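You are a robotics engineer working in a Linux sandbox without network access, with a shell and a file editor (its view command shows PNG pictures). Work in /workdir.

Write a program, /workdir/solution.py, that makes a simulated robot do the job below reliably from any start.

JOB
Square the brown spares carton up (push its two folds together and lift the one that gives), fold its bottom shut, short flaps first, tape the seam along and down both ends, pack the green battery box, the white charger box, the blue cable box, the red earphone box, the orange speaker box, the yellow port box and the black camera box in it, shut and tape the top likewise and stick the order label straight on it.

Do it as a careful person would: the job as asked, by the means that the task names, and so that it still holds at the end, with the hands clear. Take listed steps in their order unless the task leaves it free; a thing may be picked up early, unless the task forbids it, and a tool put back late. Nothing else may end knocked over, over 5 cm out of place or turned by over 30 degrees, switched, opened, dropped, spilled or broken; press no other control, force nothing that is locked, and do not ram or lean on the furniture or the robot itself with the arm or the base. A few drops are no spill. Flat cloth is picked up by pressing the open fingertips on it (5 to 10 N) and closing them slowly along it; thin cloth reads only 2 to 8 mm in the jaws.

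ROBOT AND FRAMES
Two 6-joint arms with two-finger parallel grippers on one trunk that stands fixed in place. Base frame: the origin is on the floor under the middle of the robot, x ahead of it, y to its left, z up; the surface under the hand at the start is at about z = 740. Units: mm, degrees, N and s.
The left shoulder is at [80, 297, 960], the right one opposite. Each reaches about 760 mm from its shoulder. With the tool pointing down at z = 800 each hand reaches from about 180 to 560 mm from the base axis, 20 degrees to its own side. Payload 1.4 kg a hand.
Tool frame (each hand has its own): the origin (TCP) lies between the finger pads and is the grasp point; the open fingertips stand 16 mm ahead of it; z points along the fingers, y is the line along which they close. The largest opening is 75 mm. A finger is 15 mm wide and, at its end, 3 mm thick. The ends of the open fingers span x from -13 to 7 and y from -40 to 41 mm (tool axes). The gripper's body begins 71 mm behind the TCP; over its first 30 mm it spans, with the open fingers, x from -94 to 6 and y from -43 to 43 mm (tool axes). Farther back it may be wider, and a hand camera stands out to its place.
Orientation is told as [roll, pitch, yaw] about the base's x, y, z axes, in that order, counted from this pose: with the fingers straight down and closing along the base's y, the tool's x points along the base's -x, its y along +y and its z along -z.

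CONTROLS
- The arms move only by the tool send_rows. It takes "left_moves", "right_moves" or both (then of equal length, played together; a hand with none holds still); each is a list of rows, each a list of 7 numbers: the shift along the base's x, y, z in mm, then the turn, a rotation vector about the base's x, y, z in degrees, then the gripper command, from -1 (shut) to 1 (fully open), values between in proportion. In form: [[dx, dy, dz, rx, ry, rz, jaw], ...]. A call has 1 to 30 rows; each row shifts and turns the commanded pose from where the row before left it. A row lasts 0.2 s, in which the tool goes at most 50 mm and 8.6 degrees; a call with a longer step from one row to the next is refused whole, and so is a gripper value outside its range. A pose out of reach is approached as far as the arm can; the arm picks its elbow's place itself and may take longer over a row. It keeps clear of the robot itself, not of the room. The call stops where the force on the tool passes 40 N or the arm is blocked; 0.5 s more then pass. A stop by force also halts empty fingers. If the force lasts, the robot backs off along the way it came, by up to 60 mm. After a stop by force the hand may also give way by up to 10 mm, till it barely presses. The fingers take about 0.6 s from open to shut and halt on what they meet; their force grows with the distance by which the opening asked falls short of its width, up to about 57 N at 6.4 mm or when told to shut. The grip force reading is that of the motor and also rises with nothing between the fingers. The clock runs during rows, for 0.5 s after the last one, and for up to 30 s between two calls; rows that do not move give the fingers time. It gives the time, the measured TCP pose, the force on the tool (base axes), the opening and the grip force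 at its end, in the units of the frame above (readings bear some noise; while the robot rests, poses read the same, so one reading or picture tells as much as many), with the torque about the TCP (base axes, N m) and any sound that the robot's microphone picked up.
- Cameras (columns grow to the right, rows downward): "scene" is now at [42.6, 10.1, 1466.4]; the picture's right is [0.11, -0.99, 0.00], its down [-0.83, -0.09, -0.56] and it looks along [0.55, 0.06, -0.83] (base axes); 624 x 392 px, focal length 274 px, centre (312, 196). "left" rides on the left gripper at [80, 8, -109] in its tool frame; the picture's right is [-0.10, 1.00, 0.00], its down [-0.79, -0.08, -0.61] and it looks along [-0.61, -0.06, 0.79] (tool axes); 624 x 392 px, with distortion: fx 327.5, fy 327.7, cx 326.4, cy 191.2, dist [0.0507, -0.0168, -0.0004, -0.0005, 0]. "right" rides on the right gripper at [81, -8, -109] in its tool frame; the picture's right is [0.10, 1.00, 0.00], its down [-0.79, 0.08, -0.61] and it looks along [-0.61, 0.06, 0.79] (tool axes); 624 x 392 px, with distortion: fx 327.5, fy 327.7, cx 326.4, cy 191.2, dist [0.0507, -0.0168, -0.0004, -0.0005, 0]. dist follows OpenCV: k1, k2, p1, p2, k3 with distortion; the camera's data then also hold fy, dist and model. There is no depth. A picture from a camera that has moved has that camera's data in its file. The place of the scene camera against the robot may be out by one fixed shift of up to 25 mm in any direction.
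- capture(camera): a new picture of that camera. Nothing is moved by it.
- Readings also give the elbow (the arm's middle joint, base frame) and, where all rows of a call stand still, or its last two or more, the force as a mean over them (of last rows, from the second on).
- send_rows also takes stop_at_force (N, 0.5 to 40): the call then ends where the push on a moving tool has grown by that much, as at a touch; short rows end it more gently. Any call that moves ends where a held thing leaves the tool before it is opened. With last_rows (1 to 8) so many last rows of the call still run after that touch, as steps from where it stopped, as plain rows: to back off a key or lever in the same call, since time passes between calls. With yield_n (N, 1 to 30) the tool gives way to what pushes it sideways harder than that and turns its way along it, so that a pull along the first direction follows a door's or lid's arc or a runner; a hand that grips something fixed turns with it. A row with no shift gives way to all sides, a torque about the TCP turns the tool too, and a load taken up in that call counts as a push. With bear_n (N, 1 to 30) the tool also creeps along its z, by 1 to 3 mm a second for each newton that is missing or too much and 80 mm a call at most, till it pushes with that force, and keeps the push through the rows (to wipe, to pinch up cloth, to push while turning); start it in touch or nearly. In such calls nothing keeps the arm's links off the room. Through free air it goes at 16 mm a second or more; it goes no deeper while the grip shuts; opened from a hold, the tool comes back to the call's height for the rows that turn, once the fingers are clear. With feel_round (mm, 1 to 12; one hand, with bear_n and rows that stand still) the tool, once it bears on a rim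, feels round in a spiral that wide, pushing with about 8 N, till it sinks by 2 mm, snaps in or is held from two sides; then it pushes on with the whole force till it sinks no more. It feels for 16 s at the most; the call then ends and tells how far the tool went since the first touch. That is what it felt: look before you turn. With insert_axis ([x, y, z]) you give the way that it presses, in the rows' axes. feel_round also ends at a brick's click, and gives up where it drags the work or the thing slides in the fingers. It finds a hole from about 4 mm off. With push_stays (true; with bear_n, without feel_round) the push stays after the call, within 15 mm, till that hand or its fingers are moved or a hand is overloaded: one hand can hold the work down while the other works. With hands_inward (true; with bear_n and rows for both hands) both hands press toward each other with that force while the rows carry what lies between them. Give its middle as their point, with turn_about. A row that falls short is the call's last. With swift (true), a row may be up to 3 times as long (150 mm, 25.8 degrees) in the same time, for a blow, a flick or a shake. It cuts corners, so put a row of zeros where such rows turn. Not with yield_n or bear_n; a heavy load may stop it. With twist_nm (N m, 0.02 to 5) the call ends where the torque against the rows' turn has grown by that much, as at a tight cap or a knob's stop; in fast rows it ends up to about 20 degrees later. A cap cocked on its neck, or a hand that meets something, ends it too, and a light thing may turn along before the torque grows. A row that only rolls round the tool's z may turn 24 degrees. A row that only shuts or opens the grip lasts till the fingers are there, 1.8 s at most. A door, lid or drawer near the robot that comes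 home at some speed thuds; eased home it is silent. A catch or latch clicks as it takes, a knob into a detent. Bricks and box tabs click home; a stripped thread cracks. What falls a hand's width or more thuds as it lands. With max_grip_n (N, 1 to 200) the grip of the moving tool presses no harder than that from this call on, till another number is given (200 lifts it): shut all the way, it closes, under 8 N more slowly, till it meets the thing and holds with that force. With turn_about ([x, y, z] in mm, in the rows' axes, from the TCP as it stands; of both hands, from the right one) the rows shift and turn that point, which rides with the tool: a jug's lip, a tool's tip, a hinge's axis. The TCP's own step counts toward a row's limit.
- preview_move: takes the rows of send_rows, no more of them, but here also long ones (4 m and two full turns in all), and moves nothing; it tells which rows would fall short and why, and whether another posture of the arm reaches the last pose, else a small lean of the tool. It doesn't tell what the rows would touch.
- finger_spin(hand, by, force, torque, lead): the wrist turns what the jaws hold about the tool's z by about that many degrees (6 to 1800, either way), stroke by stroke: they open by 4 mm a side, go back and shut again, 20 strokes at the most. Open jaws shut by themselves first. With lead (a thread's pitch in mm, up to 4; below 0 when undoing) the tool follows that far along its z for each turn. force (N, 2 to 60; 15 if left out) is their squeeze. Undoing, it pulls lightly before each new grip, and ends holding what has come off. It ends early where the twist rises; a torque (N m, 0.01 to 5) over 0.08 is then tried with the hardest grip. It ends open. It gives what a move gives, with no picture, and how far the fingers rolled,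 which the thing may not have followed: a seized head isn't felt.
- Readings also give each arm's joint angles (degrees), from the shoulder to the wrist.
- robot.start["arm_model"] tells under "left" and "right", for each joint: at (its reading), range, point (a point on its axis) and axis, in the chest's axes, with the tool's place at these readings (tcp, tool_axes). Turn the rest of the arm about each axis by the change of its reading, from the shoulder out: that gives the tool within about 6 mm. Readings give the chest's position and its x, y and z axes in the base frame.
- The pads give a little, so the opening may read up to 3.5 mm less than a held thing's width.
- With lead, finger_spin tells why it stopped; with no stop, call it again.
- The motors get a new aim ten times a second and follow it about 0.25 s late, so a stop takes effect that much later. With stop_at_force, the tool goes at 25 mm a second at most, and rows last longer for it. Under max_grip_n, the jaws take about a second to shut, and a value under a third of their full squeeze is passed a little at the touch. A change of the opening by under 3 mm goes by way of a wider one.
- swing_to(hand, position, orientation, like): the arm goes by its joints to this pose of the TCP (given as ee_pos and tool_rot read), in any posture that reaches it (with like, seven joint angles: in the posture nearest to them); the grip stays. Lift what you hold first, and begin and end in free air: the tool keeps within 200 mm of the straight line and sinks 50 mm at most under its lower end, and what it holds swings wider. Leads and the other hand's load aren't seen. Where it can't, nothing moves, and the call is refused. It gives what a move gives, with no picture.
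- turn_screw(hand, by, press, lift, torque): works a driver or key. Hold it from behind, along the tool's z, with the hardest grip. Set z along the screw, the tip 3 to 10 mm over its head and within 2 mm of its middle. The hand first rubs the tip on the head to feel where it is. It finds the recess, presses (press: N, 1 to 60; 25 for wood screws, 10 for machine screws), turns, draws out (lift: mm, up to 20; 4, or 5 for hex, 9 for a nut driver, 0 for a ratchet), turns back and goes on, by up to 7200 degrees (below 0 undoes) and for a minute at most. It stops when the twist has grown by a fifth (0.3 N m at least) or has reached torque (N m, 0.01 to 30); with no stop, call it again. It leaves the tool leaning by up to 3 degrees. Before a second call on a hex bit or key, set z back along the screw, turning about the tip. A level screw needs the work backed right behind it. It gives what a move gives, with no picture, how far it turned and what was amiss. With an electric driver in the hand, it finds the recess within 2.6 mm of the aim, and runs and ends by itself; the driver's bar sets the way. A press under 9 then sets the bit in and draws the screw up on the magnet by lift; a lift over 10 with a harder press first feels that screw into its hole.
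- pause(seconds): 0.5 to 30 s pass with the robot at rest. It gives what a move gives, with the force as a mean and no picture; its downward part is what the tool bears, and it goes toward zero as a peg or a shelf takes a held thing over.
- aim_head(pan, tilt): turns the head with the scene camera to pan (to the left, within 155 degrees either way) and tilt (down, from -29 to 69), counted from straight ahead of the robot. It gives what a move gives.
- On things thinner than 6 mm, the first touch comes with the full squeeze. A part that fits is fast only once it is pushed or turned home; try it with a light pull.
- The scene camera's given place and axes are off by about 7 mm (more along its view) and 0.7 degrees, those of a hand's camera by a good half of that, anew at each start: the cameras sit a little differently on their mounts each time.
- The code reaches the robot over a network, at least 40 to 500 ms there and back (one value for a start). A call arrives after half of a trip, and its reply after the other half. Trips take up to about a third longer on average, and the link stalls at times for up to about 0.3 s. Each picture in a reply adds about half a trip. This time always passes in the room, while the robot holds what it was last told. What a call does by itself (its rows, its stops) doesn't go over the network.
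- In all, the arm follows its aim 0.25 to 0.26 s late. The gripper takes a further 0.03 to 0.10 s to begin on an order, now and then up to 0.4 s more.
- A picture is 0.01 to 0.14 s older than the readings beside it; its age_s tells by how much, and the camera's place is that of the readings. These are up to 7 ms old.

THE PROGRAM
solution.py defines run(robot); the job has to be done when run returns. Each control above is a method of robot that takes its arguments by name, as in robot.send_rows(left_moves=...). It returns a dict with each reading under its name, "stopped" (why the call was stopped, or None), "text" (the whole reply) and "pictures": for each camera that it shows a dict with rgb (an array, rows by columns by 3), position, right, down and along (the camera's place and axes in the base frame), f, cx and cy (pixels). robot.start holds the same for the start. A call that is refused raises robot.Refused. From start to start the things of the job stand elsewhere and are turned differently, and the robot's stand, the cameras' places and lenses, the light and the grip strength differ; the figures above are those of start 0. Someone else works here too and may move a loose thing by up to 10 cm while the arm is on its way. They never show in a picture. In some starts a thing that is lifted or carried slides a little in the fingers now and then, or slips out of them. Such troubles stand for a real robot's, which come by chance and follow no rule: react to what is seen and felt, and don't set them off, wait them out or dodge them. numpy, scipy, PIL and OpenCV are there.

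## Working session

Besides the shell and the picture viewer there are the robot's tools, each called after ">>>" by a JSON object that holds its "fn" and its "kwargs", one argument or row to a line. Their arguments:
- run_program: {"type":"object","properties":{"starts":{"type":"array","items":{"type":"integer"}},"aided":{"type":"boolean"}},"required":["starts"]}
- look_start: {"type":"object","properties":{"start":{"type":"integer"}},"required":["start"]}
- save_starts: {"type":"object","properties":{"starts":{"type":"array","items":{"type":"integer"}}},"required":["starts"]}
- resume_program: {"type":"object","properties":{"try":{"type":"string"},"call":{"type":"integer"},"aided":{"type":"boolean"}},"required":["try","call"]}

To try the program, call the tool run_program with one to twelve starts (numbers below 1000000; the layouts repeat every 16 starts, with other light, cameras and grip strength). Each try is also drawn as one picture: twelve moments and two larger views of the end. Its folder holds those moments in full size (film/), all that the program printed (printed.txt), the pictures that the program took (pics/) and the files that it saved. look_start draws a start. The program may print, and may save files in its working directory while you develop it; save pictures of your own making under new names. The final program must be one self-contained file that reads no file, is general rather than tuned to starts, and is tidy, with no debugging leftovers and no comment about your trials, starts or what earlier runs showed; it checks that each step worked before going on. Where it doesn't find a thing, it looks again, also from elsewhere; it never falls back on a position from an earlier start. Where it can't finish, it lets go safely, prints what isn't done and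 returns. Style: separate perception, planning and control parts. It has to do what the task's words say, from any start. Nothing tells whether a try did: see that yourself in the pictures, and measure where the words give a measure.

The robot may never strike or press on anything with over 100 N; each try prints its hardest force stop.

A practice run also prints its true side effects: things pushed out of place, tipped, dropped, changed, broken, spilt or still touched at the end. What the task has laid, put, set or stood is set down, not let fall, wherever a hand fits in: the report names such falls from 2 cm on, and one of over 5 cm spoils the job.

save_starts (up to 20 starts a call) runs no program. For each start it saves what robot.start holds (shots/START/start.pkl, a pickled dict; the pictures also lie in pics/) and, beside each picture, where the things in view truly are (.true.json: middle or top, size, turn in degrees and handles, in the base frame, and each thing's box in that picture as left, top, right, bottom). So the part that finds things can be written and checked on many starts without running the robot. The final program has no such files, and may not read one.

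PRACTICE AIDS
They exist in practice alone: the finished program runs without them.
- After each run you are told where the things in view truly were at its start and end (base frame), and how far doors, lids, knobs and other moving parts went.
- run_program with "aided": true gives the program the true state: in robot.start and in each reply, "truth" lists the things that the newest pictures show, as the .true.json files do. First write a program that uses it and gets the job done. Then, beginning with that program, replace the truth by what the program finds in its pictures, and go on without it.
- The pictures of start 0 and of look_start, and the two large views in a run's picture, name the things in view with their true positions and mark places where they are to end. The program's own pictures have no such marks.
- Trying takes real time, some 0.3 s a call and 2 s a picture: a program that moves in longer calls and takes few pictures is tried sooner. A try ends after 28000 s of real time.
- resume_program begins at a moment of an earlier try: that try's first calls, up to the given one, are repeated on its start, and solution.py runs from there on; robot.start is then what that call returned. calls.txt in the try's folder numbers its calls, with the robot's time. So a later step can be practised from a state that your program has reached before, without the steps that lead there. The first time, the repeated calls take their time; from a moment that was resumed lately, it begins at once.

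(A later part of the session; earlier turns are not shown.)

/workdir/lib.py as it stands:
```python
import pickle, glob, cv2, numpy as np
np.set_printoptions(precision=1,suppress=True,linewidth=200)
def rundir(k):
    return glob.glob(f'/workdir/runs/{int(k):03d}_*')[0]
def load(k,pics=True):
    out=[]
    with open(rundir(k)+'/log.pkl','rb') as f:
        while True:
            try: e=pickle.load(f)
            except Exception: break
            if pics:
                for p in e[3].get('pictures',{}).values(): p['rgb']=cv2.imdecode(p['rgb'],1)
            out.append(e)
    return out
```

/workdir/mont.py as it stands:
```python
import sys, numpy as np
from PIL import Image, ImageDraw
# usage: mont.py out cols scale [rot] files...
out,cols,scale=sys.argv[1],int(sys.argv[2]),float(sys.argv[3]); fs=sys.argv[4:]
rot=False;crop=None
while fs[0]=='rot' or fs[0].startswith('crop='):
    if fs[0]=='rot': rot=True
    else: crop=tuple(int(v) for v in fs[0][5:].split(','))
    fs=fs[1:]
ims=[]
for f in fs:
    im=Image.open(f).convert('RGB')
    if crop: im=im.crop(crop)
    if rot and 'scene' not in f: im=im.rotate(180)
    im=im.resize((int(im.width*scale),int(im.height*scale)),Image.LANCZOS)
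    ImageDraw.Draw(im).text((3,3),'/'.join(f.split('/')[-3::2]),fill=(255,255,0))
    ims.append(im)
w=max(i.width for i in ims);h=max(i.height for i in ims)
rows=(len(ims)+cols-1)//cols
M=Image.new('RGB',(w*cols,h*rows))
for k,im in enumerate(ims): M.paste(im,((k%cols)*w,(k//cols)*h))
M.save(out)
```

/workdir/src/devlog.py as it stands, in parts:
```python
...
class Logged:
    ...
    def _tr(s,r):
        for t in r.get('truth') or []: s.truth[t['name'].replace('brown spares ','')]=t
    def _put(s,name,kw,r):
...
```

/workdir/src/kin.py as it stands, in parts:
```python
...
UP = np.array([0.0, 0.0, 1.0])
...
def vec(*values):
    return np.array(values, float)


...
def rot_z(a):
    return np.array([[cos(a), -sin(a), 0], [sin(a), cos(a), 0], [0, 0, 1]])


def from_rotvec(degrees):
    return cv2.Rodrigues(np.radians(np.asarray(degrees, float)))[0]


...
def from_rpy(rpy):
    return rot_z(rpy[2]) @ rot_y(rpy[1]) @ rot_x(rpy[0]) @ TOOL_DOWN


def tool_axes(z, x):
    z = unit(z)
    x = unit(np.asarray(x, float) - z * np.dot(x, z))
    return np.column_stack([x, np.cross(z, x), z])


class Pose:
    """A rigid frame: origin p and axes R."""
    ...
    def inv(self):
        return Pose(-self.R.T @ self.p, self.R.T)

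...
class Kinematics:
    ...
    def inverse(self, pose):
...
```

```bash
cd /workdir; cut -c1-260 runs/004*/printed.txt; ls runs/004*/ runs/004*/pics | grep -v json
```

```text
1 l [ 250  450 1000] err [-2.4 -2.6 -2.2] dq [ 0.4 -1.1  1.5 -1.1  0.7  2.5] tau [-0.06, 0.27, 1.27, 0.8, -0.21, -0.21] [-2.9, -2.5, -2.1] None
right hand would fall short: row 2 (row 2: joint 4 at its end (1 is at the shoulder); short by 490.0 mm and 0.0 degrees; no clear posture reaches the last pose from here)
right hand would fall short: row 1 (row 1: the arm would meet the robot's body; short by 63.0 mm and 0.0 degrees; no clear posture reaches the last pose from here)
4 r [342.4 -71.8 929. ] err [-0.2  0.9 -7.7] dq [-0.3  1.7 -0.9  0.8 -0.9  0.9] tau [0.69, -0.23, -1.77, -1.22, -0.23, -0.11] [3.3, 5.2, 0.2] None
6 r [401.4 -82.7 930.4] err [ 0.3 -3.6  2.1] dq [-0.  -1.2  1.2 -0.8  0.9 -0.9] tau [0.34, 0.85, 2.4, 1.85, 0.06, -0.09] [-7.3, -3.7, -1.9] None
8 r [346.8  17.6 925.7] err [ 0.9  1.  -8.5] dq [-0.3  1.9 -1.1  0.4 -1.  -1.2] tau [0.06, -0.55, -1.85, -1.35, -0.1, 0.22] [3.8, 4.3, 0.9] None
10 r [373.5 -67.  945. ] err [ 6.3 -0.9 -4.3] dq [ 0.   0.9 -0.6 -0.5  1.3  0.7] tau [-0.47, -0.19, -0.87, -0.63, 0.17, 0.13] [2.7, 0.7, 0.3] None
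12 r [364.2 -12.8 910. ] err [-1.8  0.   4.4] dq [-0.1 -1.1  0.5 -0.1 -0.9  0.5] tau [-0.81, 0.6, 1.38, 1.04, -0.0, 0.05] [-2.2, -4.6, -1.0] None
14 r [320.1 -76.8 960.7] err [ 2.8 -0.5 -3.3] dq [ 0.   1.5 -1.1  0.7  0.6 -0.7] tau [0.17, -0.6, -2.04, -1.43, -0.02, 0.05] [4.3, 4.2, 2.0] None
16 r [ 409.5 -102.6  927.6] err [-1.9 -1.9  0.4] dq [ 0.2 -1.1  1.5 -1.   0.8  0.8] tau [0.26, 1.12, 2.67, 1.9, -0.14, 0.28] [-7.3, -3.1, -2.4] None
18 r [405.7 -68.4 924.1] err [-0.2  1.   8.5] dq [-0.4 -0.9 -0.9  0.9 -1.   0.7] tau [0.13, -0.99, -0.81, -0.14, 0.04, -0.0] [0.2, 0.6, 2.6] None
20 r [ 471.3 -107.7  891.7] err [ 0.2 -4.1  2.1] dq [-0.1 -1.2  1.6 -1.2  1.   0.8] tau [0.21, 1.49, 3.13, 2.5, -0.05, 0.46] [-9.5, -3.7, -1.9] None
22 r [450.5 -94.4 910.7] err [ 0.5 -1.8  3.3] dq [-0.5 -1.4  1.6 -1.2 -0.9 -0.9] tau [0.09, 1.21, 2.63, 2.19, -0.09, 0.27] [-8.3, -4.1, -2.0] None
24 r [399.5 -59.8 951.1] err [  0.    4.7 -10. ] dq [ 0.1  1.4 -0.3 -0.5 -1.1 -0.4] tau [0.78, -0.88, -2.08, -1.59, -0.03, -0.24] [4.7, 5.5, 2.0] None
26 r [364.2  -7.8 901.3] err [-0.5 -0.5  2.3] dq [-0.3 -0.9  0.8 -0.5 -1.1 -0.8] tau [-0.79, 1.07, 2.31, 1.78, -0.07, -0.07] [-4.4, -6.9, -1.6] None
28 r [408.1  15.9 912.1] err [-0.8  0.7 -9.9] dq [ 0.4  1.8 -1.1  0.9  0.6 -0.8] tau [-0.03, -0.61, -2.15, -1.53, 0.06, 0.21] [5.1, 4.5, 0.6] None
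30 r [413.6 -84.8 900.5] err [5.4 4.8 2.5] dq [-0.1  0.2 -0.9 -0.8 -0.5  1.1] tau [-0.17, -0.92, -1.57, -1.02, 0.01, -0.0] [3.4, 1.8, 1.6] None
32 r [ 400 -300  950] err [ -3.3   1.1 -15. ] dq [ 0.1  1.1  2.1 -1.6 -0.5 -1.5] tau [-0.16, 0.78, 0.37, -0.29, -0.02, -0.06] [0.6, -0.6, -2.7] None
33 r [ 400 -340  860] err [-1.9  0.1 -8.3] dq [-0.2  1.7 -0.7  0.8 -0.9  0.9] tau [0.68, 0.0, -1.29, -0.84, -0.39, -0.19] [4.4, 1.5, -1.6] None
35 r [ 520 -340  860] err [-1.   3.6  3. ] dq [ 0.4 -1.   1.  -0.9 -0.2  0.7] tau [-0.41, 0.68, 2.05, 1.22, -0.01, 0.36] [-6.8, -0.3, -0.2] None
37 r [ 620 -340  860] err [-1.8  4.   6.5] dq [ 0.5 -2.1  3.  -1.9  0.2  0.7] tau [-1.6, 1.41, 2.73, 2.18, 0.26, 0.6] [-11.6, -2.0, -0.7] None
skip [660, -340, 860] -90.0
40 r [ 450 -380  900] err [-2.3 -3.4 -5.9] dq [ 0.2  1.8 -1.3  1.5  1.3 -1.7] tau [0.17, -0.84, -2.27, -1.75, 0.03, -0.09] [7.4, -1.2, 1.0] None
41 r [ 450 -400  840] err [ -3.    0.1 -10.2] dq [ 0.2  1.8 -0.8  0.8  0.8 -1. ] tau [-0.54, -0.2, -1.89, -1.33, 0.32, 0.17] [5.7, -3.0, -1.6] None
43 r [ 620 -400  840] err [ 1.9 -2.2  9.8] dq [-0.4 -0.9 -0.  -0.3 -0.9 -0.9] tau [0.1, 1.27, 2.07, 1.77, -0.04, -0.38] [-8.4, 1.7, -0.8] None
skip [450, -500, 860] -90.0
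45 r [ 450 -500  770] err [50.5 43.1  9.1] dq [ 8.7  3.5 -9.9  6.9  2.5  8.9] tau [0.31, 0.82, 1.93, 1.27, -0.05, -0.31] [-5.5, 2.5, 0.5] stopped in row 6 (right hand): the arm was blocked; the commanded pose is now the measured one
46 r [ 450 -500  762] err [50.3 43.4 17.1] dq [  8.7   2.5 -10.2   8.3   2.5   9.1] tau [0.79, 0.77, 2.11, 1.5, -0.26, -0.26] [-5.6, 3.7, 1.1] None
47 r [ 450 -500  758] err [50.5 43.3 20.9] dq [  8.7   2.  -10.3   8.9   2.5   9.1] tau [0.45, 0.45, 1.53, 1.15, -0.16, -0.23] [-4.4, 2.4, 1.2] None
48 r [ 450 -500  754] err [52.2 42.4 22.1] dq [  8.8   1.8 -10.3   8.7   2.6   9.1] tau [0.27, 0.32, 1.74, 1.36, -0.13, -0.24] [-5.7, 2.6, 1.9] None
49 r [ 450 -500  750] err [53.7 42.2 22.5] dq [  8.8   1.8 -10.4   8.6   2.6   9.1] tau [-0.04, 0.6, 1.72, 1.25, -0.13, -0.21] [-5.3, 1.7, 1.1] None
50 r [ 450 -500  745] err [54.2 41.7 22.5] dq [  8.8   1.8 -10.4   8.5   2.6   9.1] tau [0.48, -0.03, 1.42, 1.23, -0.28, -0.23] [-4.9, 2.7, 2.6] None
51 r [ 450 -500  740] err [54.1 41.6 21.5] dq [  8.8   1.9 -10.5   8.5   2.6   9.1] tau [0.06, 0.01, 1.21, 1.05, -0.13, -0.21] [-4.5, 1.6, 2.2] None
52 r [ 450 -500  740] err [54.  41.4 20.9] dq [  8.8   2.  -10.5   8.5   2.6   9.1] tau [0.57, -0.16, 1.14, 1.05, -0.36, -0.17] [-4.0, 2.6, 2.6] None
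53 r [ 450 -500  730] err [55.5 40.4 26.4] dq [  8.8   1.1 -10.4   8.8   2.6   9.1] tau [0.34, -1.2, 0.43, 0.86, -0.39, -0.09] [-3.5, 2.0, 4.7] None
54 r [ 450 -500  730] err [55.5 40.4 26.4] dq [  8.8   1.1 -10.4   8.8   2.6   9.1] tau [0.2, -1.32, 0.49, 0.92, -0.36, -0.17] [-4.3, 1.9, 5.1] None
55 r [ 450 -500  720] err [55.8 40.3 36. ] dq [  8.8  -0.3 -10.3  10.2   2.6   9.1] tau [0.1, -1.94, 0.99, 1.59, -0.51, -0.22] [-7.4, 2.9, 8.0] None
56 r [ 450 -500  720] err [55.8 40.3 36. ] dq [  8.8  -0.3 -10.3  10.2   2.6   9.1] tau [0.08, -2.75, 0.15, 1.14, -0.63, -0.16] [-6.0, 2.4, 8.9] None
57 r [ 450 -500  745] err [55.9 40.8 12.4] dq [  8.8   3.3 -10.5   6.8   2.6   9.2] tau [0.47, -0.34, 0.65, 0.7, -0.31, -0.11] [-2.6, 1.9, 2.3] None
58 r [ 450 -500  770] err [46.9 46.7 -7.4] dq [  8.9   6.  -10.3   6.9   2.6   9.4] tau [0.07, 1.59, 0.92, 0.07, 0.3, -0.11] [-0.5, 0.3, -3.6] None
59 r [ 450 -500  720] err [57.2 41.2 37.5] dq [  8.9  -0.3 -10.6  10.4   2.7   9.4] tau [-0.26, -0.71, -0.56, -0.21, -0.01, -0.06] [0.3, -0.9, 1.2] stopped in row 10 (right hand): the force on the tool changed by as much as was asked; the commanded pose now li
time_s: 72.4
left_ee_pos: [248.8, 449.7, 1000.0]
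left_tool_rot: [1.5, -0.7, 0.1]
left_wrist_force: [-1.1, 0.1, 0.2]
left_moment: [0.04, 0.0, -0.02]
left_gripper_width: 74.8
left_gripper_force: 0.0
left_joint angles: [-32.2, -0.1, 0.0, 100.1, 78.7, 90.9, -32.1]
left_elbow: [76.0, 312.2, 1225.4]
right_ee_pos: [507.2, -458.8, 757.5]
right_tool_rot: [17.3, 10.6, -90.8]
right_wrist_force: [0.3, -0.9, 1.2]
right_moment: [-0.02, -0.02, 0.09]
right_gripper_width: 0.0
right_gripper_force: 43.8
right_joint angles: [-30.2, 54.0, 0.0, 82.7, 32.8, 72.7, 63.9]
right_elbow: [261.6, -418.0, 1114.2]
right joints allow a turn about the tool's z of: [50.0, -190.0]
the right forearm leant on something, up to 6 N
chest position: [-0.2, 0.1, 959.8]
chest axes: [[1.0, 0.0, 0.0001], [0.0, 1.0, -0.0001], [-0.0001, 0.0001, 1.0]]
head pan, tilt: [6.5, 56.3]
stops so far: 1
stopped in row 10 (right hand): the force on the tool changed by as much as was asked; the commanded pose now lies on the row's line, as far along as the tool got
60 r [ 450 -500  720] err [57.2 41.2 37.5] dq [  8.9  -0.3 -10.6  10.4   2.7   9.4] tau [-0.48, -0.65, -0.64, -0.29, 0.09, 0.02] [0.6, -1.3, 0.9] None
61 r [ 450 -500  800] err [57.  41.3 26.5] dq [  8.9   2.8 -12.3   8.8   2.7   9.5] tau [0.16, 0.1, 0.18, 0.07, 0.04, -0.11] [-0.5, 0.4, -0.2] None
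runs/004_start0/:
calls.txt
film
film.png
log.pkl
pics
printed.txt
solution.py

runs/004_start0/pics:
000_left.png
000_right.png
000_scene.png
006_right.png
008_right.png
011_right.png
013_right.png
016_right.png
018_right.png
020_right.png
023_right.png
025_right.png
027_right.png
030_right.png
032_right.png
035_right.png
037_right.png
041_right.png
044_right.png
046_right.png
047_right.png
051_right.png
053_right.png
```

```bash
cd /workdir; cat > src/cam.py <<'EOF'
TABLE = 740.0


class Camera:
    """A picture with its lens and its place (x right, y down, z along the view)."""

    def __init__(self, picture, pose=None):
        self.picture = picture
        self.rgb = np.ascontiguousarray(picture["rgb"])
        self.K = np.array([[picture["f"], 0, picture["cx"]], [0, picture.get("fy", picture["f"]), picture["cy"]], [0, 0, 1.0]])
        self.dist = np.array(picture.get("dist", np.zeros(5)), float)
        self.pose = pose or Pose(picture["position"], tool_axes(picture["along"], picture["right"]))

    def placed(self, pose):
        return Camera(self.picture, pose)

    def project(self, points):
        local = self.pose.inv()(points)
        xy = local[..., :2] / np.maximum(local[..., 2:], 1e-3)
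        r2 = np.minimum((xy ** 2).sum(-1, keepdims=True), 2.5)
        xy = xy * (1 + self.dist[0] * r2 + self.dist[1] * r2 ** 2)
        return xy * self.K[[0, 1], [0, 1]] + self.K[:2, 2] - 0.5

    def rays(self, pixels):
        pixels = np.asarray(pixels, float)
        xy = cv2.undistortPoints(pixels.reshape(-1, 1, 2) + 0.5, self.K, self.dist).reshape(pixels.shape)
        return np.concatenate([xy, np.ones_like(xy[..., :1])], -1) @ self.pose.R.T

    def on_plane(self, pixels, height, normal=UP):
        rays = self.rays(pixels)
        return self.pose.p + rays * ((height - self.pose.p @ normal) / (rays @ normal))[..., None]

    def sample(self, points, image=None):
        px = self.project(points).astype(np.float32)
        return cv2.remap(self.rgb if image is None else image, px[..., 0], px[..., 1], cv2.INTER_LINEAR)
EOF
cat >> lib.py <<'EOF'
for _f in ('kin','cam'): exec(open(f'/workdir/src/{_f}.py').read())
def ortho(cam,z=740,x=(100,1000),y=(-750,600),res=1.0,grid=100):
    X,Y=np.meshgrid(np.arange(x[1],x[0],-res),np.arange(y[1],y[0],-res),indexing='ij')
    im=cam.sample(np.stack([X,Y,np.full_like(X,z)],-1)).copy()
    if grid:
        o=im.copy()
        for gx in range(int(np.ceil(x[0]/grid))*grid,int(x[1]),grid):
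            r=int((x[1]-gx)/res); cv2.line(o,(0,r),(im.shape[1],r),(0,255,255),1); cv2.putText(im,str(gx),(2,r-2),0,0.4,(255,255,0),1)
        for gy in range(int(np.ceil(y[0]/grid))*grid,int(y[1]),grid):
            c=int((y[1]-gy)/res); cv2.line(o,(c,0),(c,im.shape[0]),(0,255,255),1); cv2.putText(im,str(gy),(c+2,12),0,0.4,(255,255,0),1)
        im=cv2.addWeighted(im,0.8,o,0.2,0)
    return im
def save(name,im): cv2.imwrite('/workdir/pics/'+name+'.png',np.ascontiguousarray(im[...,::-1]) if im.ndim==3 else im)
def tile(ims,cols):
    h=max(i.shape[0] for i in ims);w=max(i.shape[1] for i in ims);rows=(len(ims)+cols-1)//cols
    M=np.zeros((rows*h,cols*w,3),np.uint8)
    for k,i in enumerate(ims):
        if i.ndim==2:i=np.dstack([i]*3)
        M[k//cols*h:k//cols*h+i.shape[0],k%cols*w:k%cols*w+i.shape[1]]=i
    return M
def shot(i): return pickle.load(open(f'/workdir/shots/{i}/start.pkl','rb'))
def shot_truth(i):
    import json; T={}
    for c in ['scene','left','right']:
        for t in json.load(open(f'/workdir/shots/{i}/pics/000_{c}.true.json'))['things']: T[t['name'].replace('brown spares ','')]=t
    return T
def truth(r): return {t['name'].replace('brown spares ',''):t for t in r.get('truth') or []}
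def caps(L,name=None):
    return [(n,c,Camera(p),r) for n,fn,kw,r in L for c,p in r.get('pictures',{}).items() if name in (None,c)]
EOF
P=runs/004_start0/pics; python3 mont.py pics/m1.png 2 1.4 $P/041_right.png $P/044_right.png $P/046_right.png $P/051_right.png $P/053_right.png $P/016_right.png
python3 - <<'EOF'
from lib import *
save('o',tile([ortho(Camera(shot(i)['pictures']['scene']),res=2.2,y=(-800,650)) for i in (0,2,3,4,7,9,10,14,15)],3))
EOF
```

```text
(no output)
```

View /workdir/pics/m1.png

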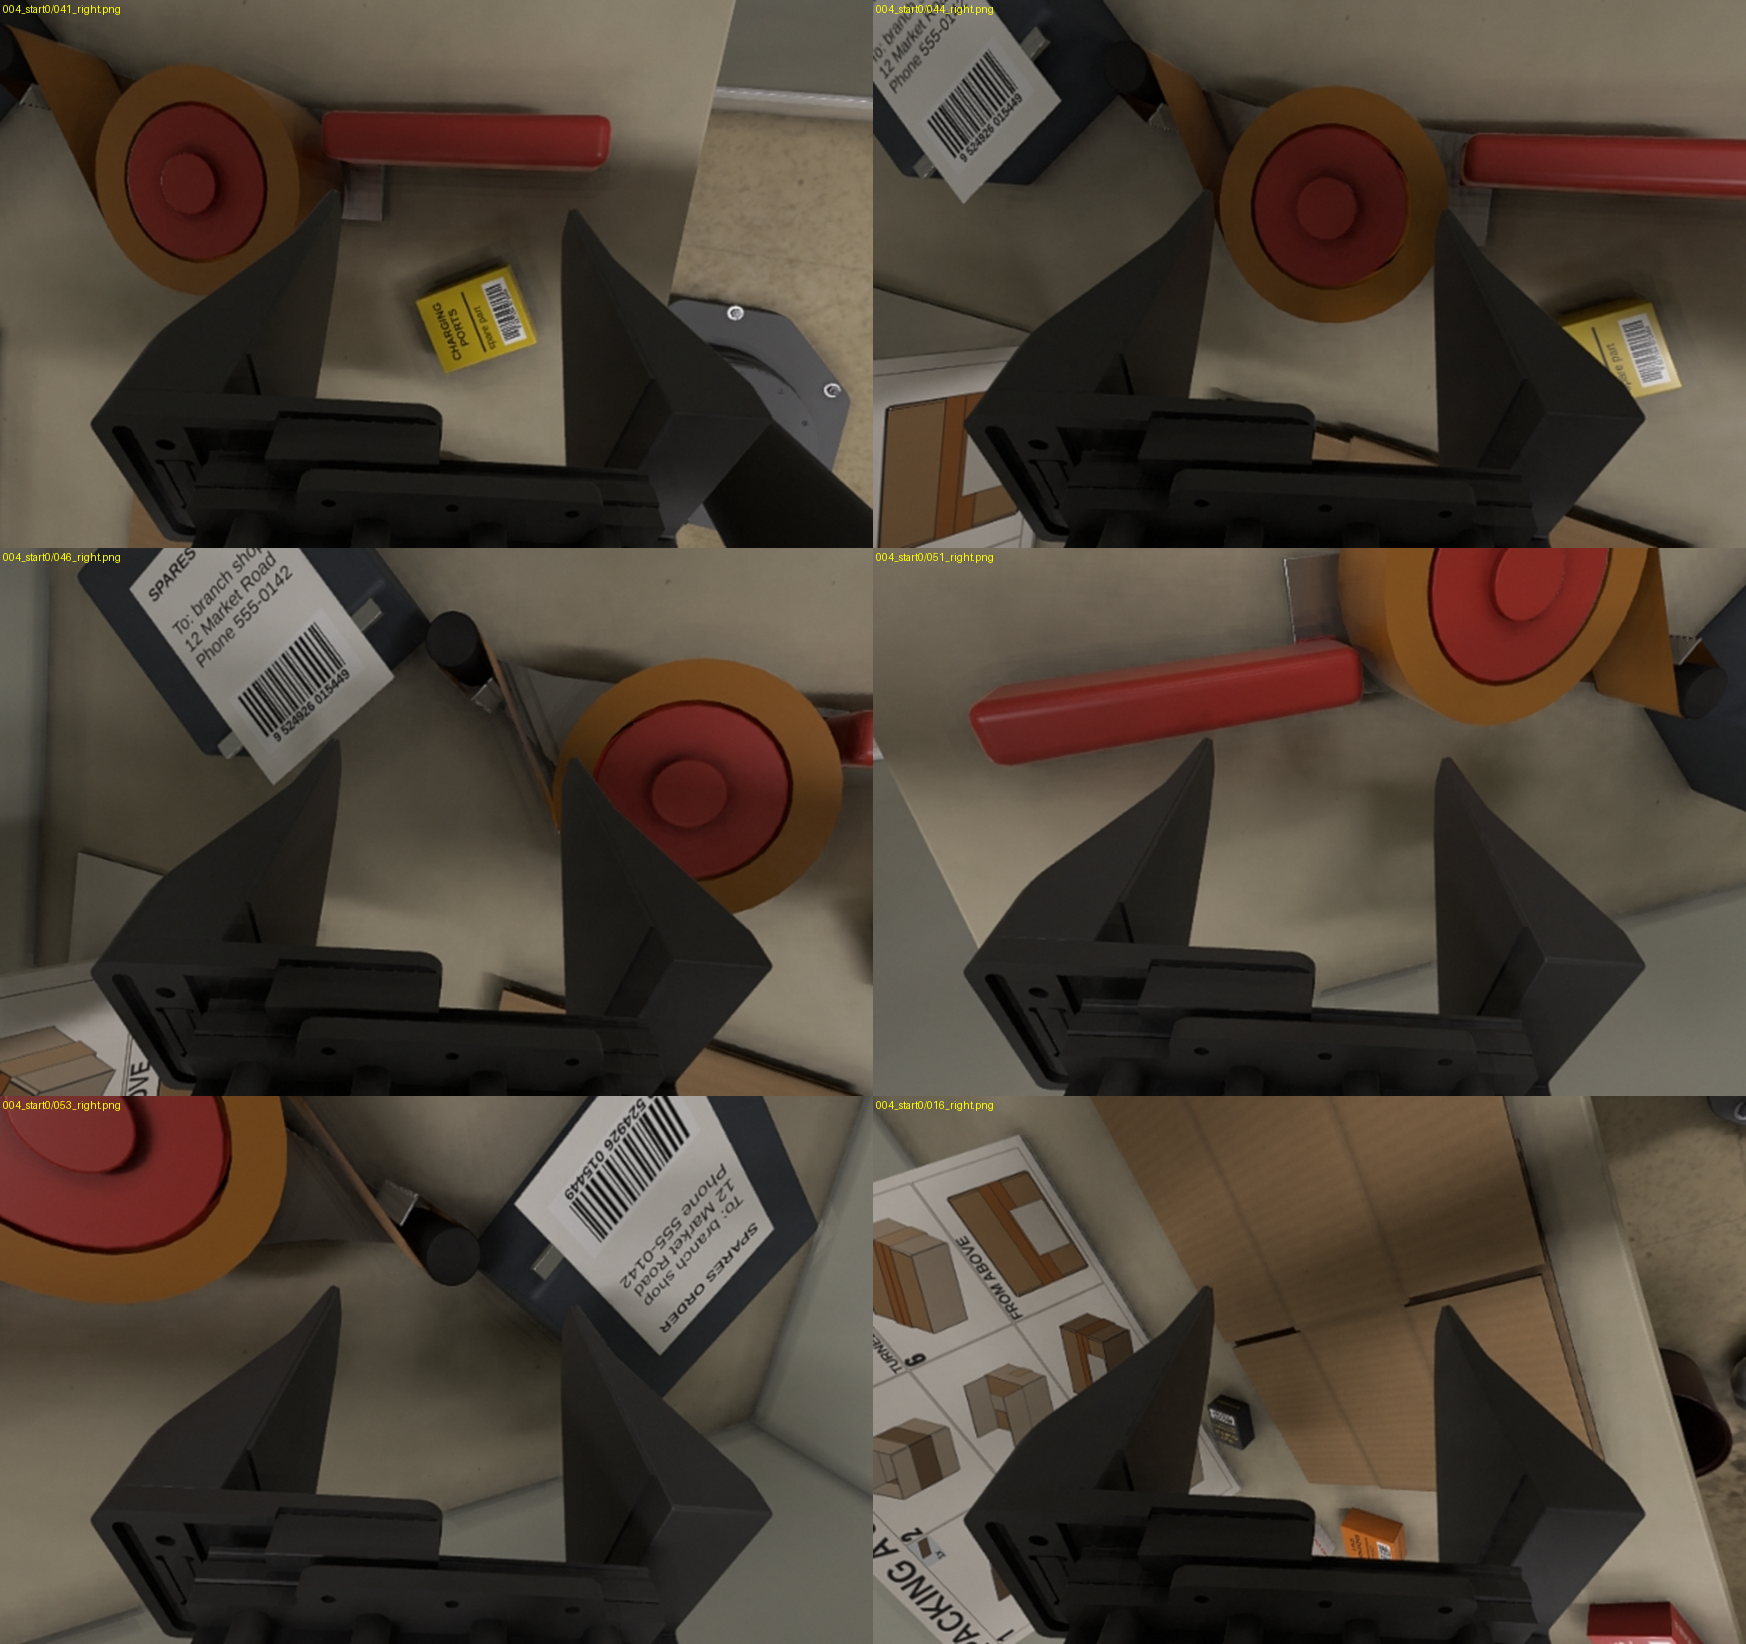

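View /workdir/pics/o.png

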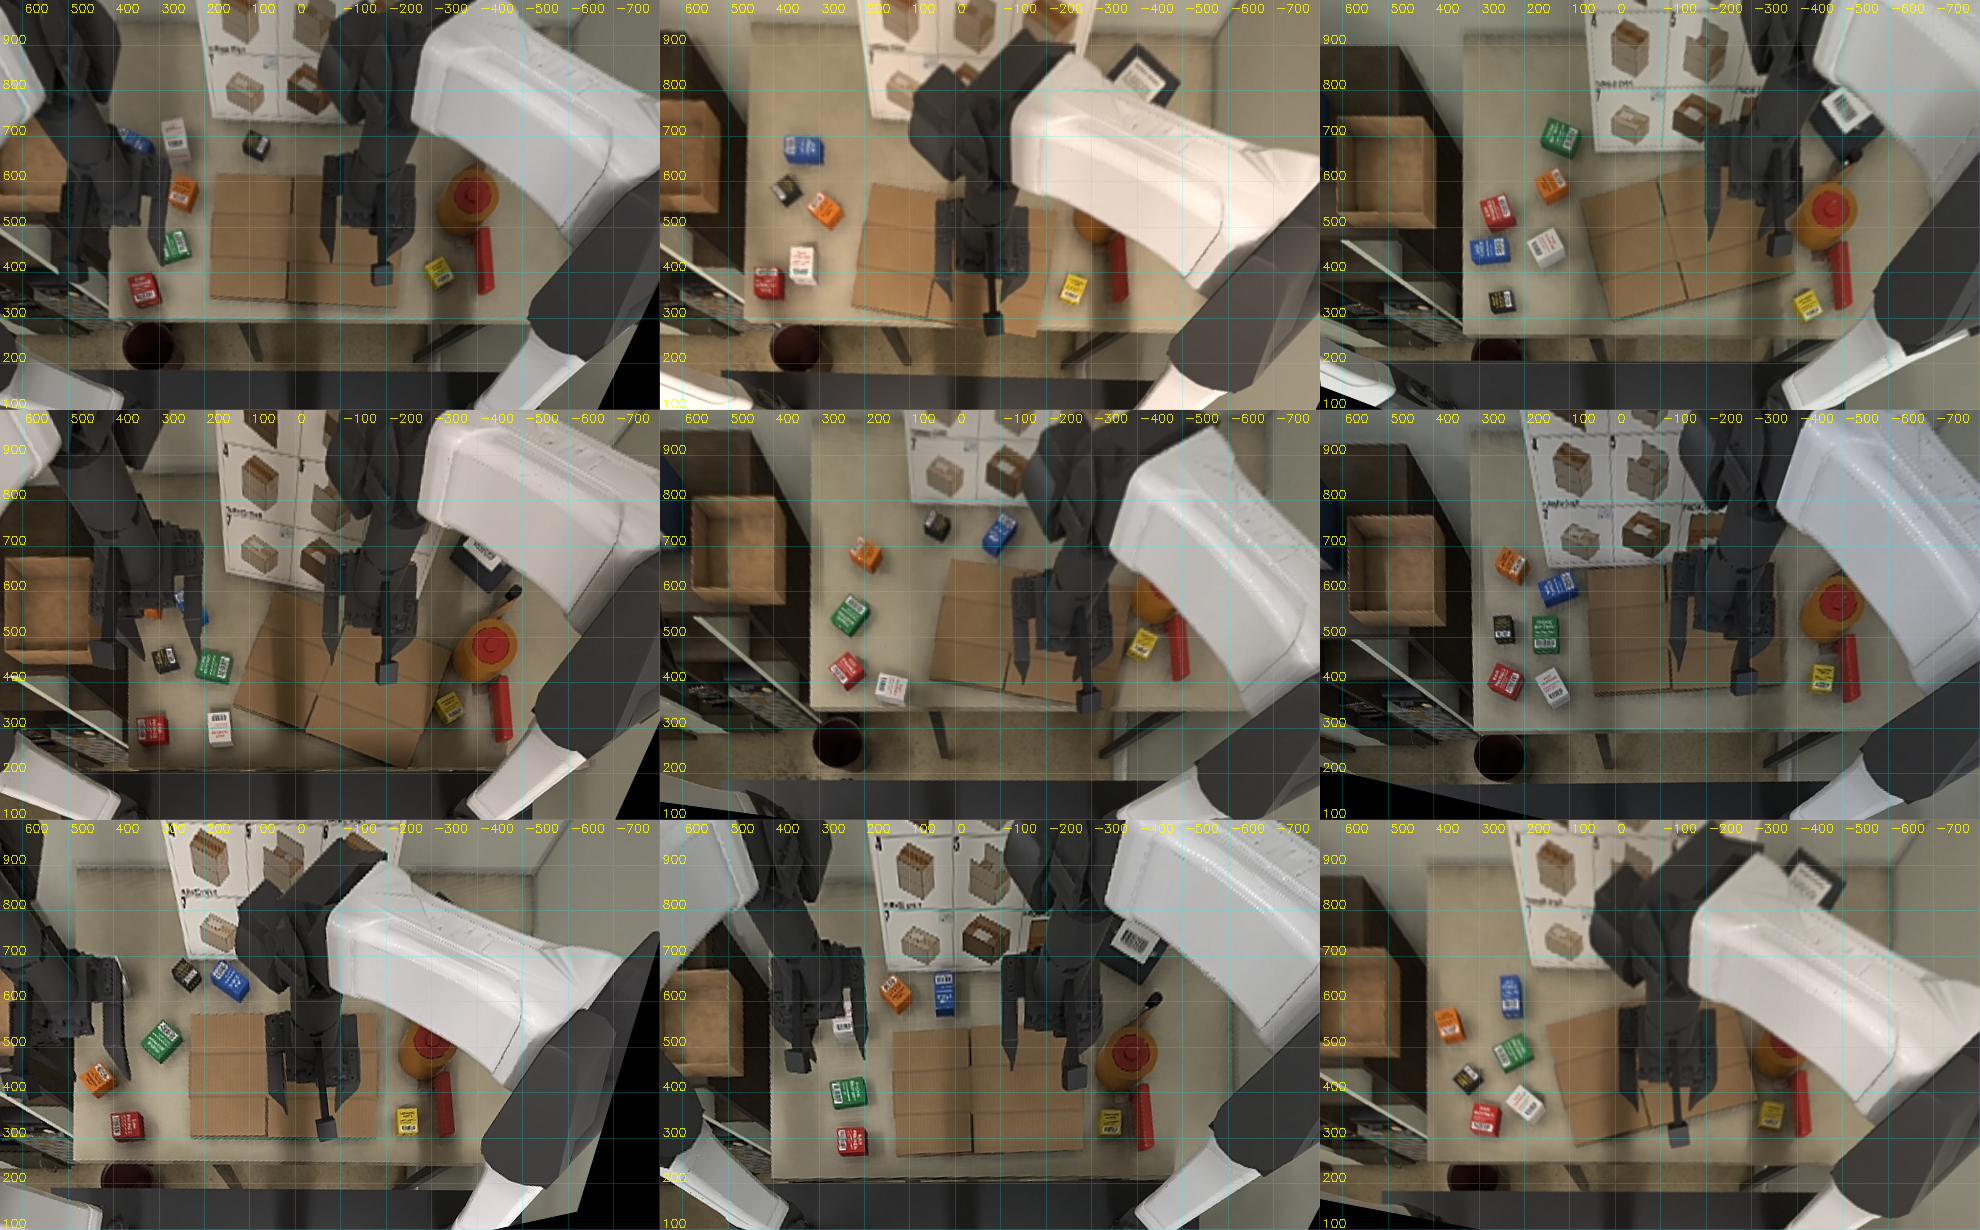

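```bash
cd /workdir; cat > a1.py <<'EOF'
from lib import *
L=load(4)
C=[c for c in caps(L,'right')][:15]
print({k:v for k,v in truth(C[3][3]).items() if 'carton' in k})
def chroma(rgb):
    f=cv2.GaussianBlur(rgb.astype(np.float32),(0,0),0.7)+4
    return np.log(f[...,0]/f[...,2]),np.log(f.mean(-1))
# carton frame: x along tube axis (to top), y along width
yaw=-2.87; F=Pose([467.8,-9,0],rot_z(yaw))
Hh=135.5
def zt(y): return 753.7 if y<35 else 753.7-(y-35)/170*6
lines=[((-Hh,-203),(-Hh,30),1),((-Hh,40),(-Hh,200),1),((Hh,30),(Hh,-203),1),((Hh,200),(Hh,40),1),((-Hh,204),(Hh,204),1),((Hh,-204),(-Hh,-204),1),
 ((-50.5,-200),(-50.5,30),0),((50.5,-200),(50.5,30),0),((-50.5,40),(-50.5,200),0),((50.5,40),(50.5,200),0),((-130,36),(-55,36),0),((130,36),(55,36),0)]
ims=[];out=[]
for n,c,cam,r in C:
    ch,lum=chroma(cam.rgb); pose=cam.pose
    dark=cv2.dilate(cv2.morphologyEx(((ch<0.2)&(lum<np.log(70))).astype(np.uint8),cv2.MORPH_OPEN,np.ones((7,7))),np.ones((9,9))).astype(np.float32)
    x=np.zeros(6)
    def mk(x): return cam.placed(Pose(pose.p+x[:3],from_rotvec(x[3:])@pose.R))
    for W in (40,30,20,12,8,5,4):
        cm=mk(x);P=[];N=[];U=[]
        for a,b,kind in lines:
            if kind==0 and W>20: continue
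            t=np.linspace(0.03,0.97,int(np.hypot(a[0]-b[0],a[1]-b[1])/6))[:,None]
            A=vec(*a,zt(a[1]));B=vec(*b,zt(b[1])); p=F(A+(B-A)*t); u=cm.project(p); d=cm.project(F(A+(B-A)*(t+.01)))-u; d/=np.linalg.norm(d,axis=1)[:,None]; nn=np.c_[-d[:,1],d[:,0]]
            s=np.arange(-W,W+.1,.25); px=(u[:,None]+nn[:,None]*s[None,:,None]).astype(np.float32)
            def S(im,o): return cv2.remap(im,px[...,0]+np.float32(o*nn[:,:1]),px[...,1]+np.float32(o*nn[:,1:]),1,borderValue=np.nan)
            sc=(S(ch,-1.5)-S(ch,1.5)) if kind else (np.minimum(S(lum,-3),S(lum,3))-S(lum,0))
            sc=np.where((S(dark,0)<.1)&np.isfinite(sc)&(S(ch,-3)>0.4),sc,-1)
            k=sc.argmax(1); ok=sc.max(1)>(0.12 if kind else 0.03)
            P.append(p[ok]);N.append(nn[ok]);U.append(px[np.arange(len(k)),k][ok])
        P,N,U=map(np.vstack,(P,N,U))
        res=optimize.least_squares(lambda x:np.r_[((mk(x).project(P)-U)*N).sum(1),x[:3]/(3 if W>15 else 40),x[3:]/10],x,loss='soft_l1',f_scale=max(W/8,.5)); x=res.x
    cm=mk(x); T=Pose(cam.pose.p,cam.pose.R)
    prev=[e for e in L if e[0]<=n and 'right_ee_pos' in e[3]][-1][3]
    tool=Pose(prev['right_ee_pos'],from_rpy(prev['right_tool_rot'])); tt=cm.pose@(cam.pose.inv()@tool)
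    q=np.delete(prev['right_joint angles'],2);k=Kinematics('right')
    print(n,len(P),'rms',np.median(np.abs(res.fun)).round(2),'dcam',x[:3],'dtcp',tt.p-tool.p,'rot',x[3:],'rot(tool)',tool.R.T@x[3:],'dq',k.inverse(tt)-q,'q',q)
    im=cam.rgb.copy()
    for u in U: cv2.circle(im,tuple(np.int32(u)),1,(0,255,0),-1)
    for a,b,kind in lines:
        t=np.linspace(0,1,20)[:,None];A=vec(*a,zt(a[1]));B=vec(*b,zt(b[1]));cv2.polylines(im,[np.int32(cam.project(F(A+(B-A)*t)))],0,(255,0,0))
    ims.append(cv2.resize(im,None,fx=.6,fy=.6,interpolation=cv2.INTER_AREA))
save('o',tile(ims,4))
EOF
python3 a1.py
```

```text
{'carton': {'name': 'brown spares carton', 'centre': [473.0, 75.0, 742.0], 'size': [240.0, 101.0, 4.0], 'yaw': -93.0, 'tilt': 0, 'foot_top_z': [740.0, 743.0]}, 'carton inside': {'name': 'brown spares carton inside', 'top': [428.0, 78.0, 828.0], 'size': [228.0, 158.0], 'yaw': -93.0}, 'carton front bottom flap': {'name': 'brown spares carton front bottom flap', 'centre': [379.0, 80.0, 742.0], 'handles': [[346.0, 121.0, 742.0]], 'moves': 'turns', 'axis': [0.05, 1.0, 0.0], 'pivot': [422.0, 78.0, 742.0], 'now': 0.0, 'shut_open': [90.0, 0.0]}, 'carton back bottom flap': {'name': 'brown spares carton back bottom flap', 'centre': [370.0, -89.0, 752.0], 'handles': [[334.0, -127.0, 752.0]], 'moves': 'turns', 'axis': [-0.05, -1.0, 0.0], 'pivot': [414.0, -92.0, 752.0], 'now': 0.0, 'shut_open': [90.0, 0.0]}, 'carton left bottom flap': {'name': 'brown spares carton left bottom flap', 'centre': [385.0, 115.0, 749.0], 'handles': [[349.0, 90.0, 750.0]], 'moves': 'turns', 'axis': [-0.05, -1.0, 0.03], 'pivot': [428.0, 113.0, 749.0], 'now': 0.0, 'shut_open': [90.0, 0.0]}, 'carton left wall': {'name': 'brown spares carton left wall', 'centre': [475.0, 111.0, 749.0], 'moves': 'turns', 'axis':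 [-1.0, 0.05, 0.0], 'pivot': [470.0, 26.0, 750.0], 'now': 2.0, 'shut_open': [90.0, 0.0]}, 'carton back wall': {'name': 'brown spares carton back wall', 'centre': [464.0, -94.0, 752.0], 'moves': 'turns', 'axis': [-1.0, 0.05, 0.0], 'pivot': [458.0, -214.0, 750.0], 'now': 178.0, 'shut_open': [90.0, 0.0]}, 'carton front top flap': {'name': 'brown spares carton front top flap', 'centre': [566.0, 71.0, 742.0], 'handles': [[601.0, 69.0, 742.0]], 'moves': 'turns', 'axis': [-0.05, -1.0, 0.0], 'pivot': [523.0, 73.0, 742.0], 'now': 0.0, 'shut_open': [90.0, 0.0]}}
0 46 rms 1.83 dcam [  4.5 -32.8 -91.7] dtcp [ 19.4  -9.1 -73.4] rot [ -3.  -12.6  18.6] rot(tool) [  3.2 -12.5 -18.7] dq [  2.9  -2.5  19.7 -26.7   8.7 -16.5] q [35.8 23.4 82.1 74.3 89.8 34.9]
5 101 rms 0.9 dcam [ -15.5    9.1 -127.3] dtcp [ 15.   11.1 -97.9] rot [  2.7 -19.3  -1.5] rot(tool) [18.7 -3.4  4.7] dq [  4.2  12.8  18.3 -43.9  15.8   0.1] q [ 55.3  16.8 105.7  43.5 119.6 -30.8]
7 29 rms 0.1 dcam [  -0.2   -4.4 -220. ] dtcp [ 34.1  -4.9 -71.8] rot [ -1.5 -79.5   0.1] rot(tool) [ 33.4 -69.9 -17.8] dq [  14.3   -0.7   75.2 -146.9   39.8  -22. ] q [27.3 32.6 73.3 66.6 79.4  3.4]
9 78 rms 1.08 dcam [114.3 -23.9  10. ] dtcp [ 74.4 -16.8 -22.4] rot [ 5.  21.5 -1.4] rot(tool) [ 9.  19.7  4.7] dq [-14.3  27.5 -37.7  24.5 -19.   -9.9] q [45.4 23.  91.7 49.7 98.2 79.6]
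11 113 rms 0.52 dcam [-21.3  52.1 -77.9] dtcp [ -2.2  31.3 -58.6] rot [ -4.3 -11.4  -8.1] rot(tool) [ -2.8 -14.3   1.6] dq [  9.5  -2.   17.  -26.1  15.5  12.6] q [ 22.4  16.3 101.   44.5  69.4  56.8]
13 31 rms 1.14 dcam [ -7.8  48.  -20.1] dtcp [ -9.5  42.1 -23.6] rot [-12.7  -3.7  12.4] rot(tool) [ 10.3   1.9 -14.7] dq [  7.8  13.5 -13.4   6.2   9.9  -4.8] q [ 54.7  43.8  63.8  72.7 118.3  -2.5]
15 46 rms 1.0 dcam [ -8.6 -51.9  39. ] dtcp [-11.1 -73.4  26.8] rot [-11.2   2.6  -2.5] rot(tool) [ 9.3  7.1 -0.1] dq [-5.2 -3.7 -1.3 13.4  6.6 -4. ] q [40.8 12.1 95.6 58.2 95.1 15.4]
17 23 rms 1.85 dcam [17.2 49.3 15.2] dtcp [ 7.7 35.7 -0.4] rot [-22.3 -21.2  32.3] rot(tool) [ 23.1   6.3 -37.6] dq [ 15.2  -2.8  11.1 -15.   25.5 -24.3] q [ 30.4  27.5  81.1  60.7  85.9 -25.7]
19 89 rms 0.7 dcam [-41.7  76.3  50.8] dtcp [-26.4  45.3  39. ] rot [-13.8  -4.6  -5.6] rot(tool) [ 6.1 14.3  1.1] dq [ 10.8  16.3 -30.8  27.6  14.4  16. ] q [ 43.3  27.6  83.2  56.5 103.7 -42.1]
21 58 rms 0.69 dcam [-162.5  125.2 -113.6] dtcp [-108.9  120.1 -104.4] rot [ -2.2 -31.3  -4.6] rot(tool) [31.6 -0.2 -3.4] dq [ 31.2  -8.3  48.7 -63.3  31.8  26.4] q [ 24.4  42.5  64.7  67.2  76.4 -60.6]Traceback (most recent call last):
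  File "/workdir/a1.py", line 38, in <module>
    print(n,len(P),'rms',np.median(np.abs(res.fun)).round(2),'dcam',x[:3],'dtcp',tt.p-tool.p,'rot',x[3:],'rot(tool)',tool.R.T@x[3:],'dq',k.inverse(tt)-q,'q',q)
                                                                                                                                         ~~~~~~~~~~~~~^~
TypeError: unsupported operand type(s) for -: 'NoneType' and 'float'
```

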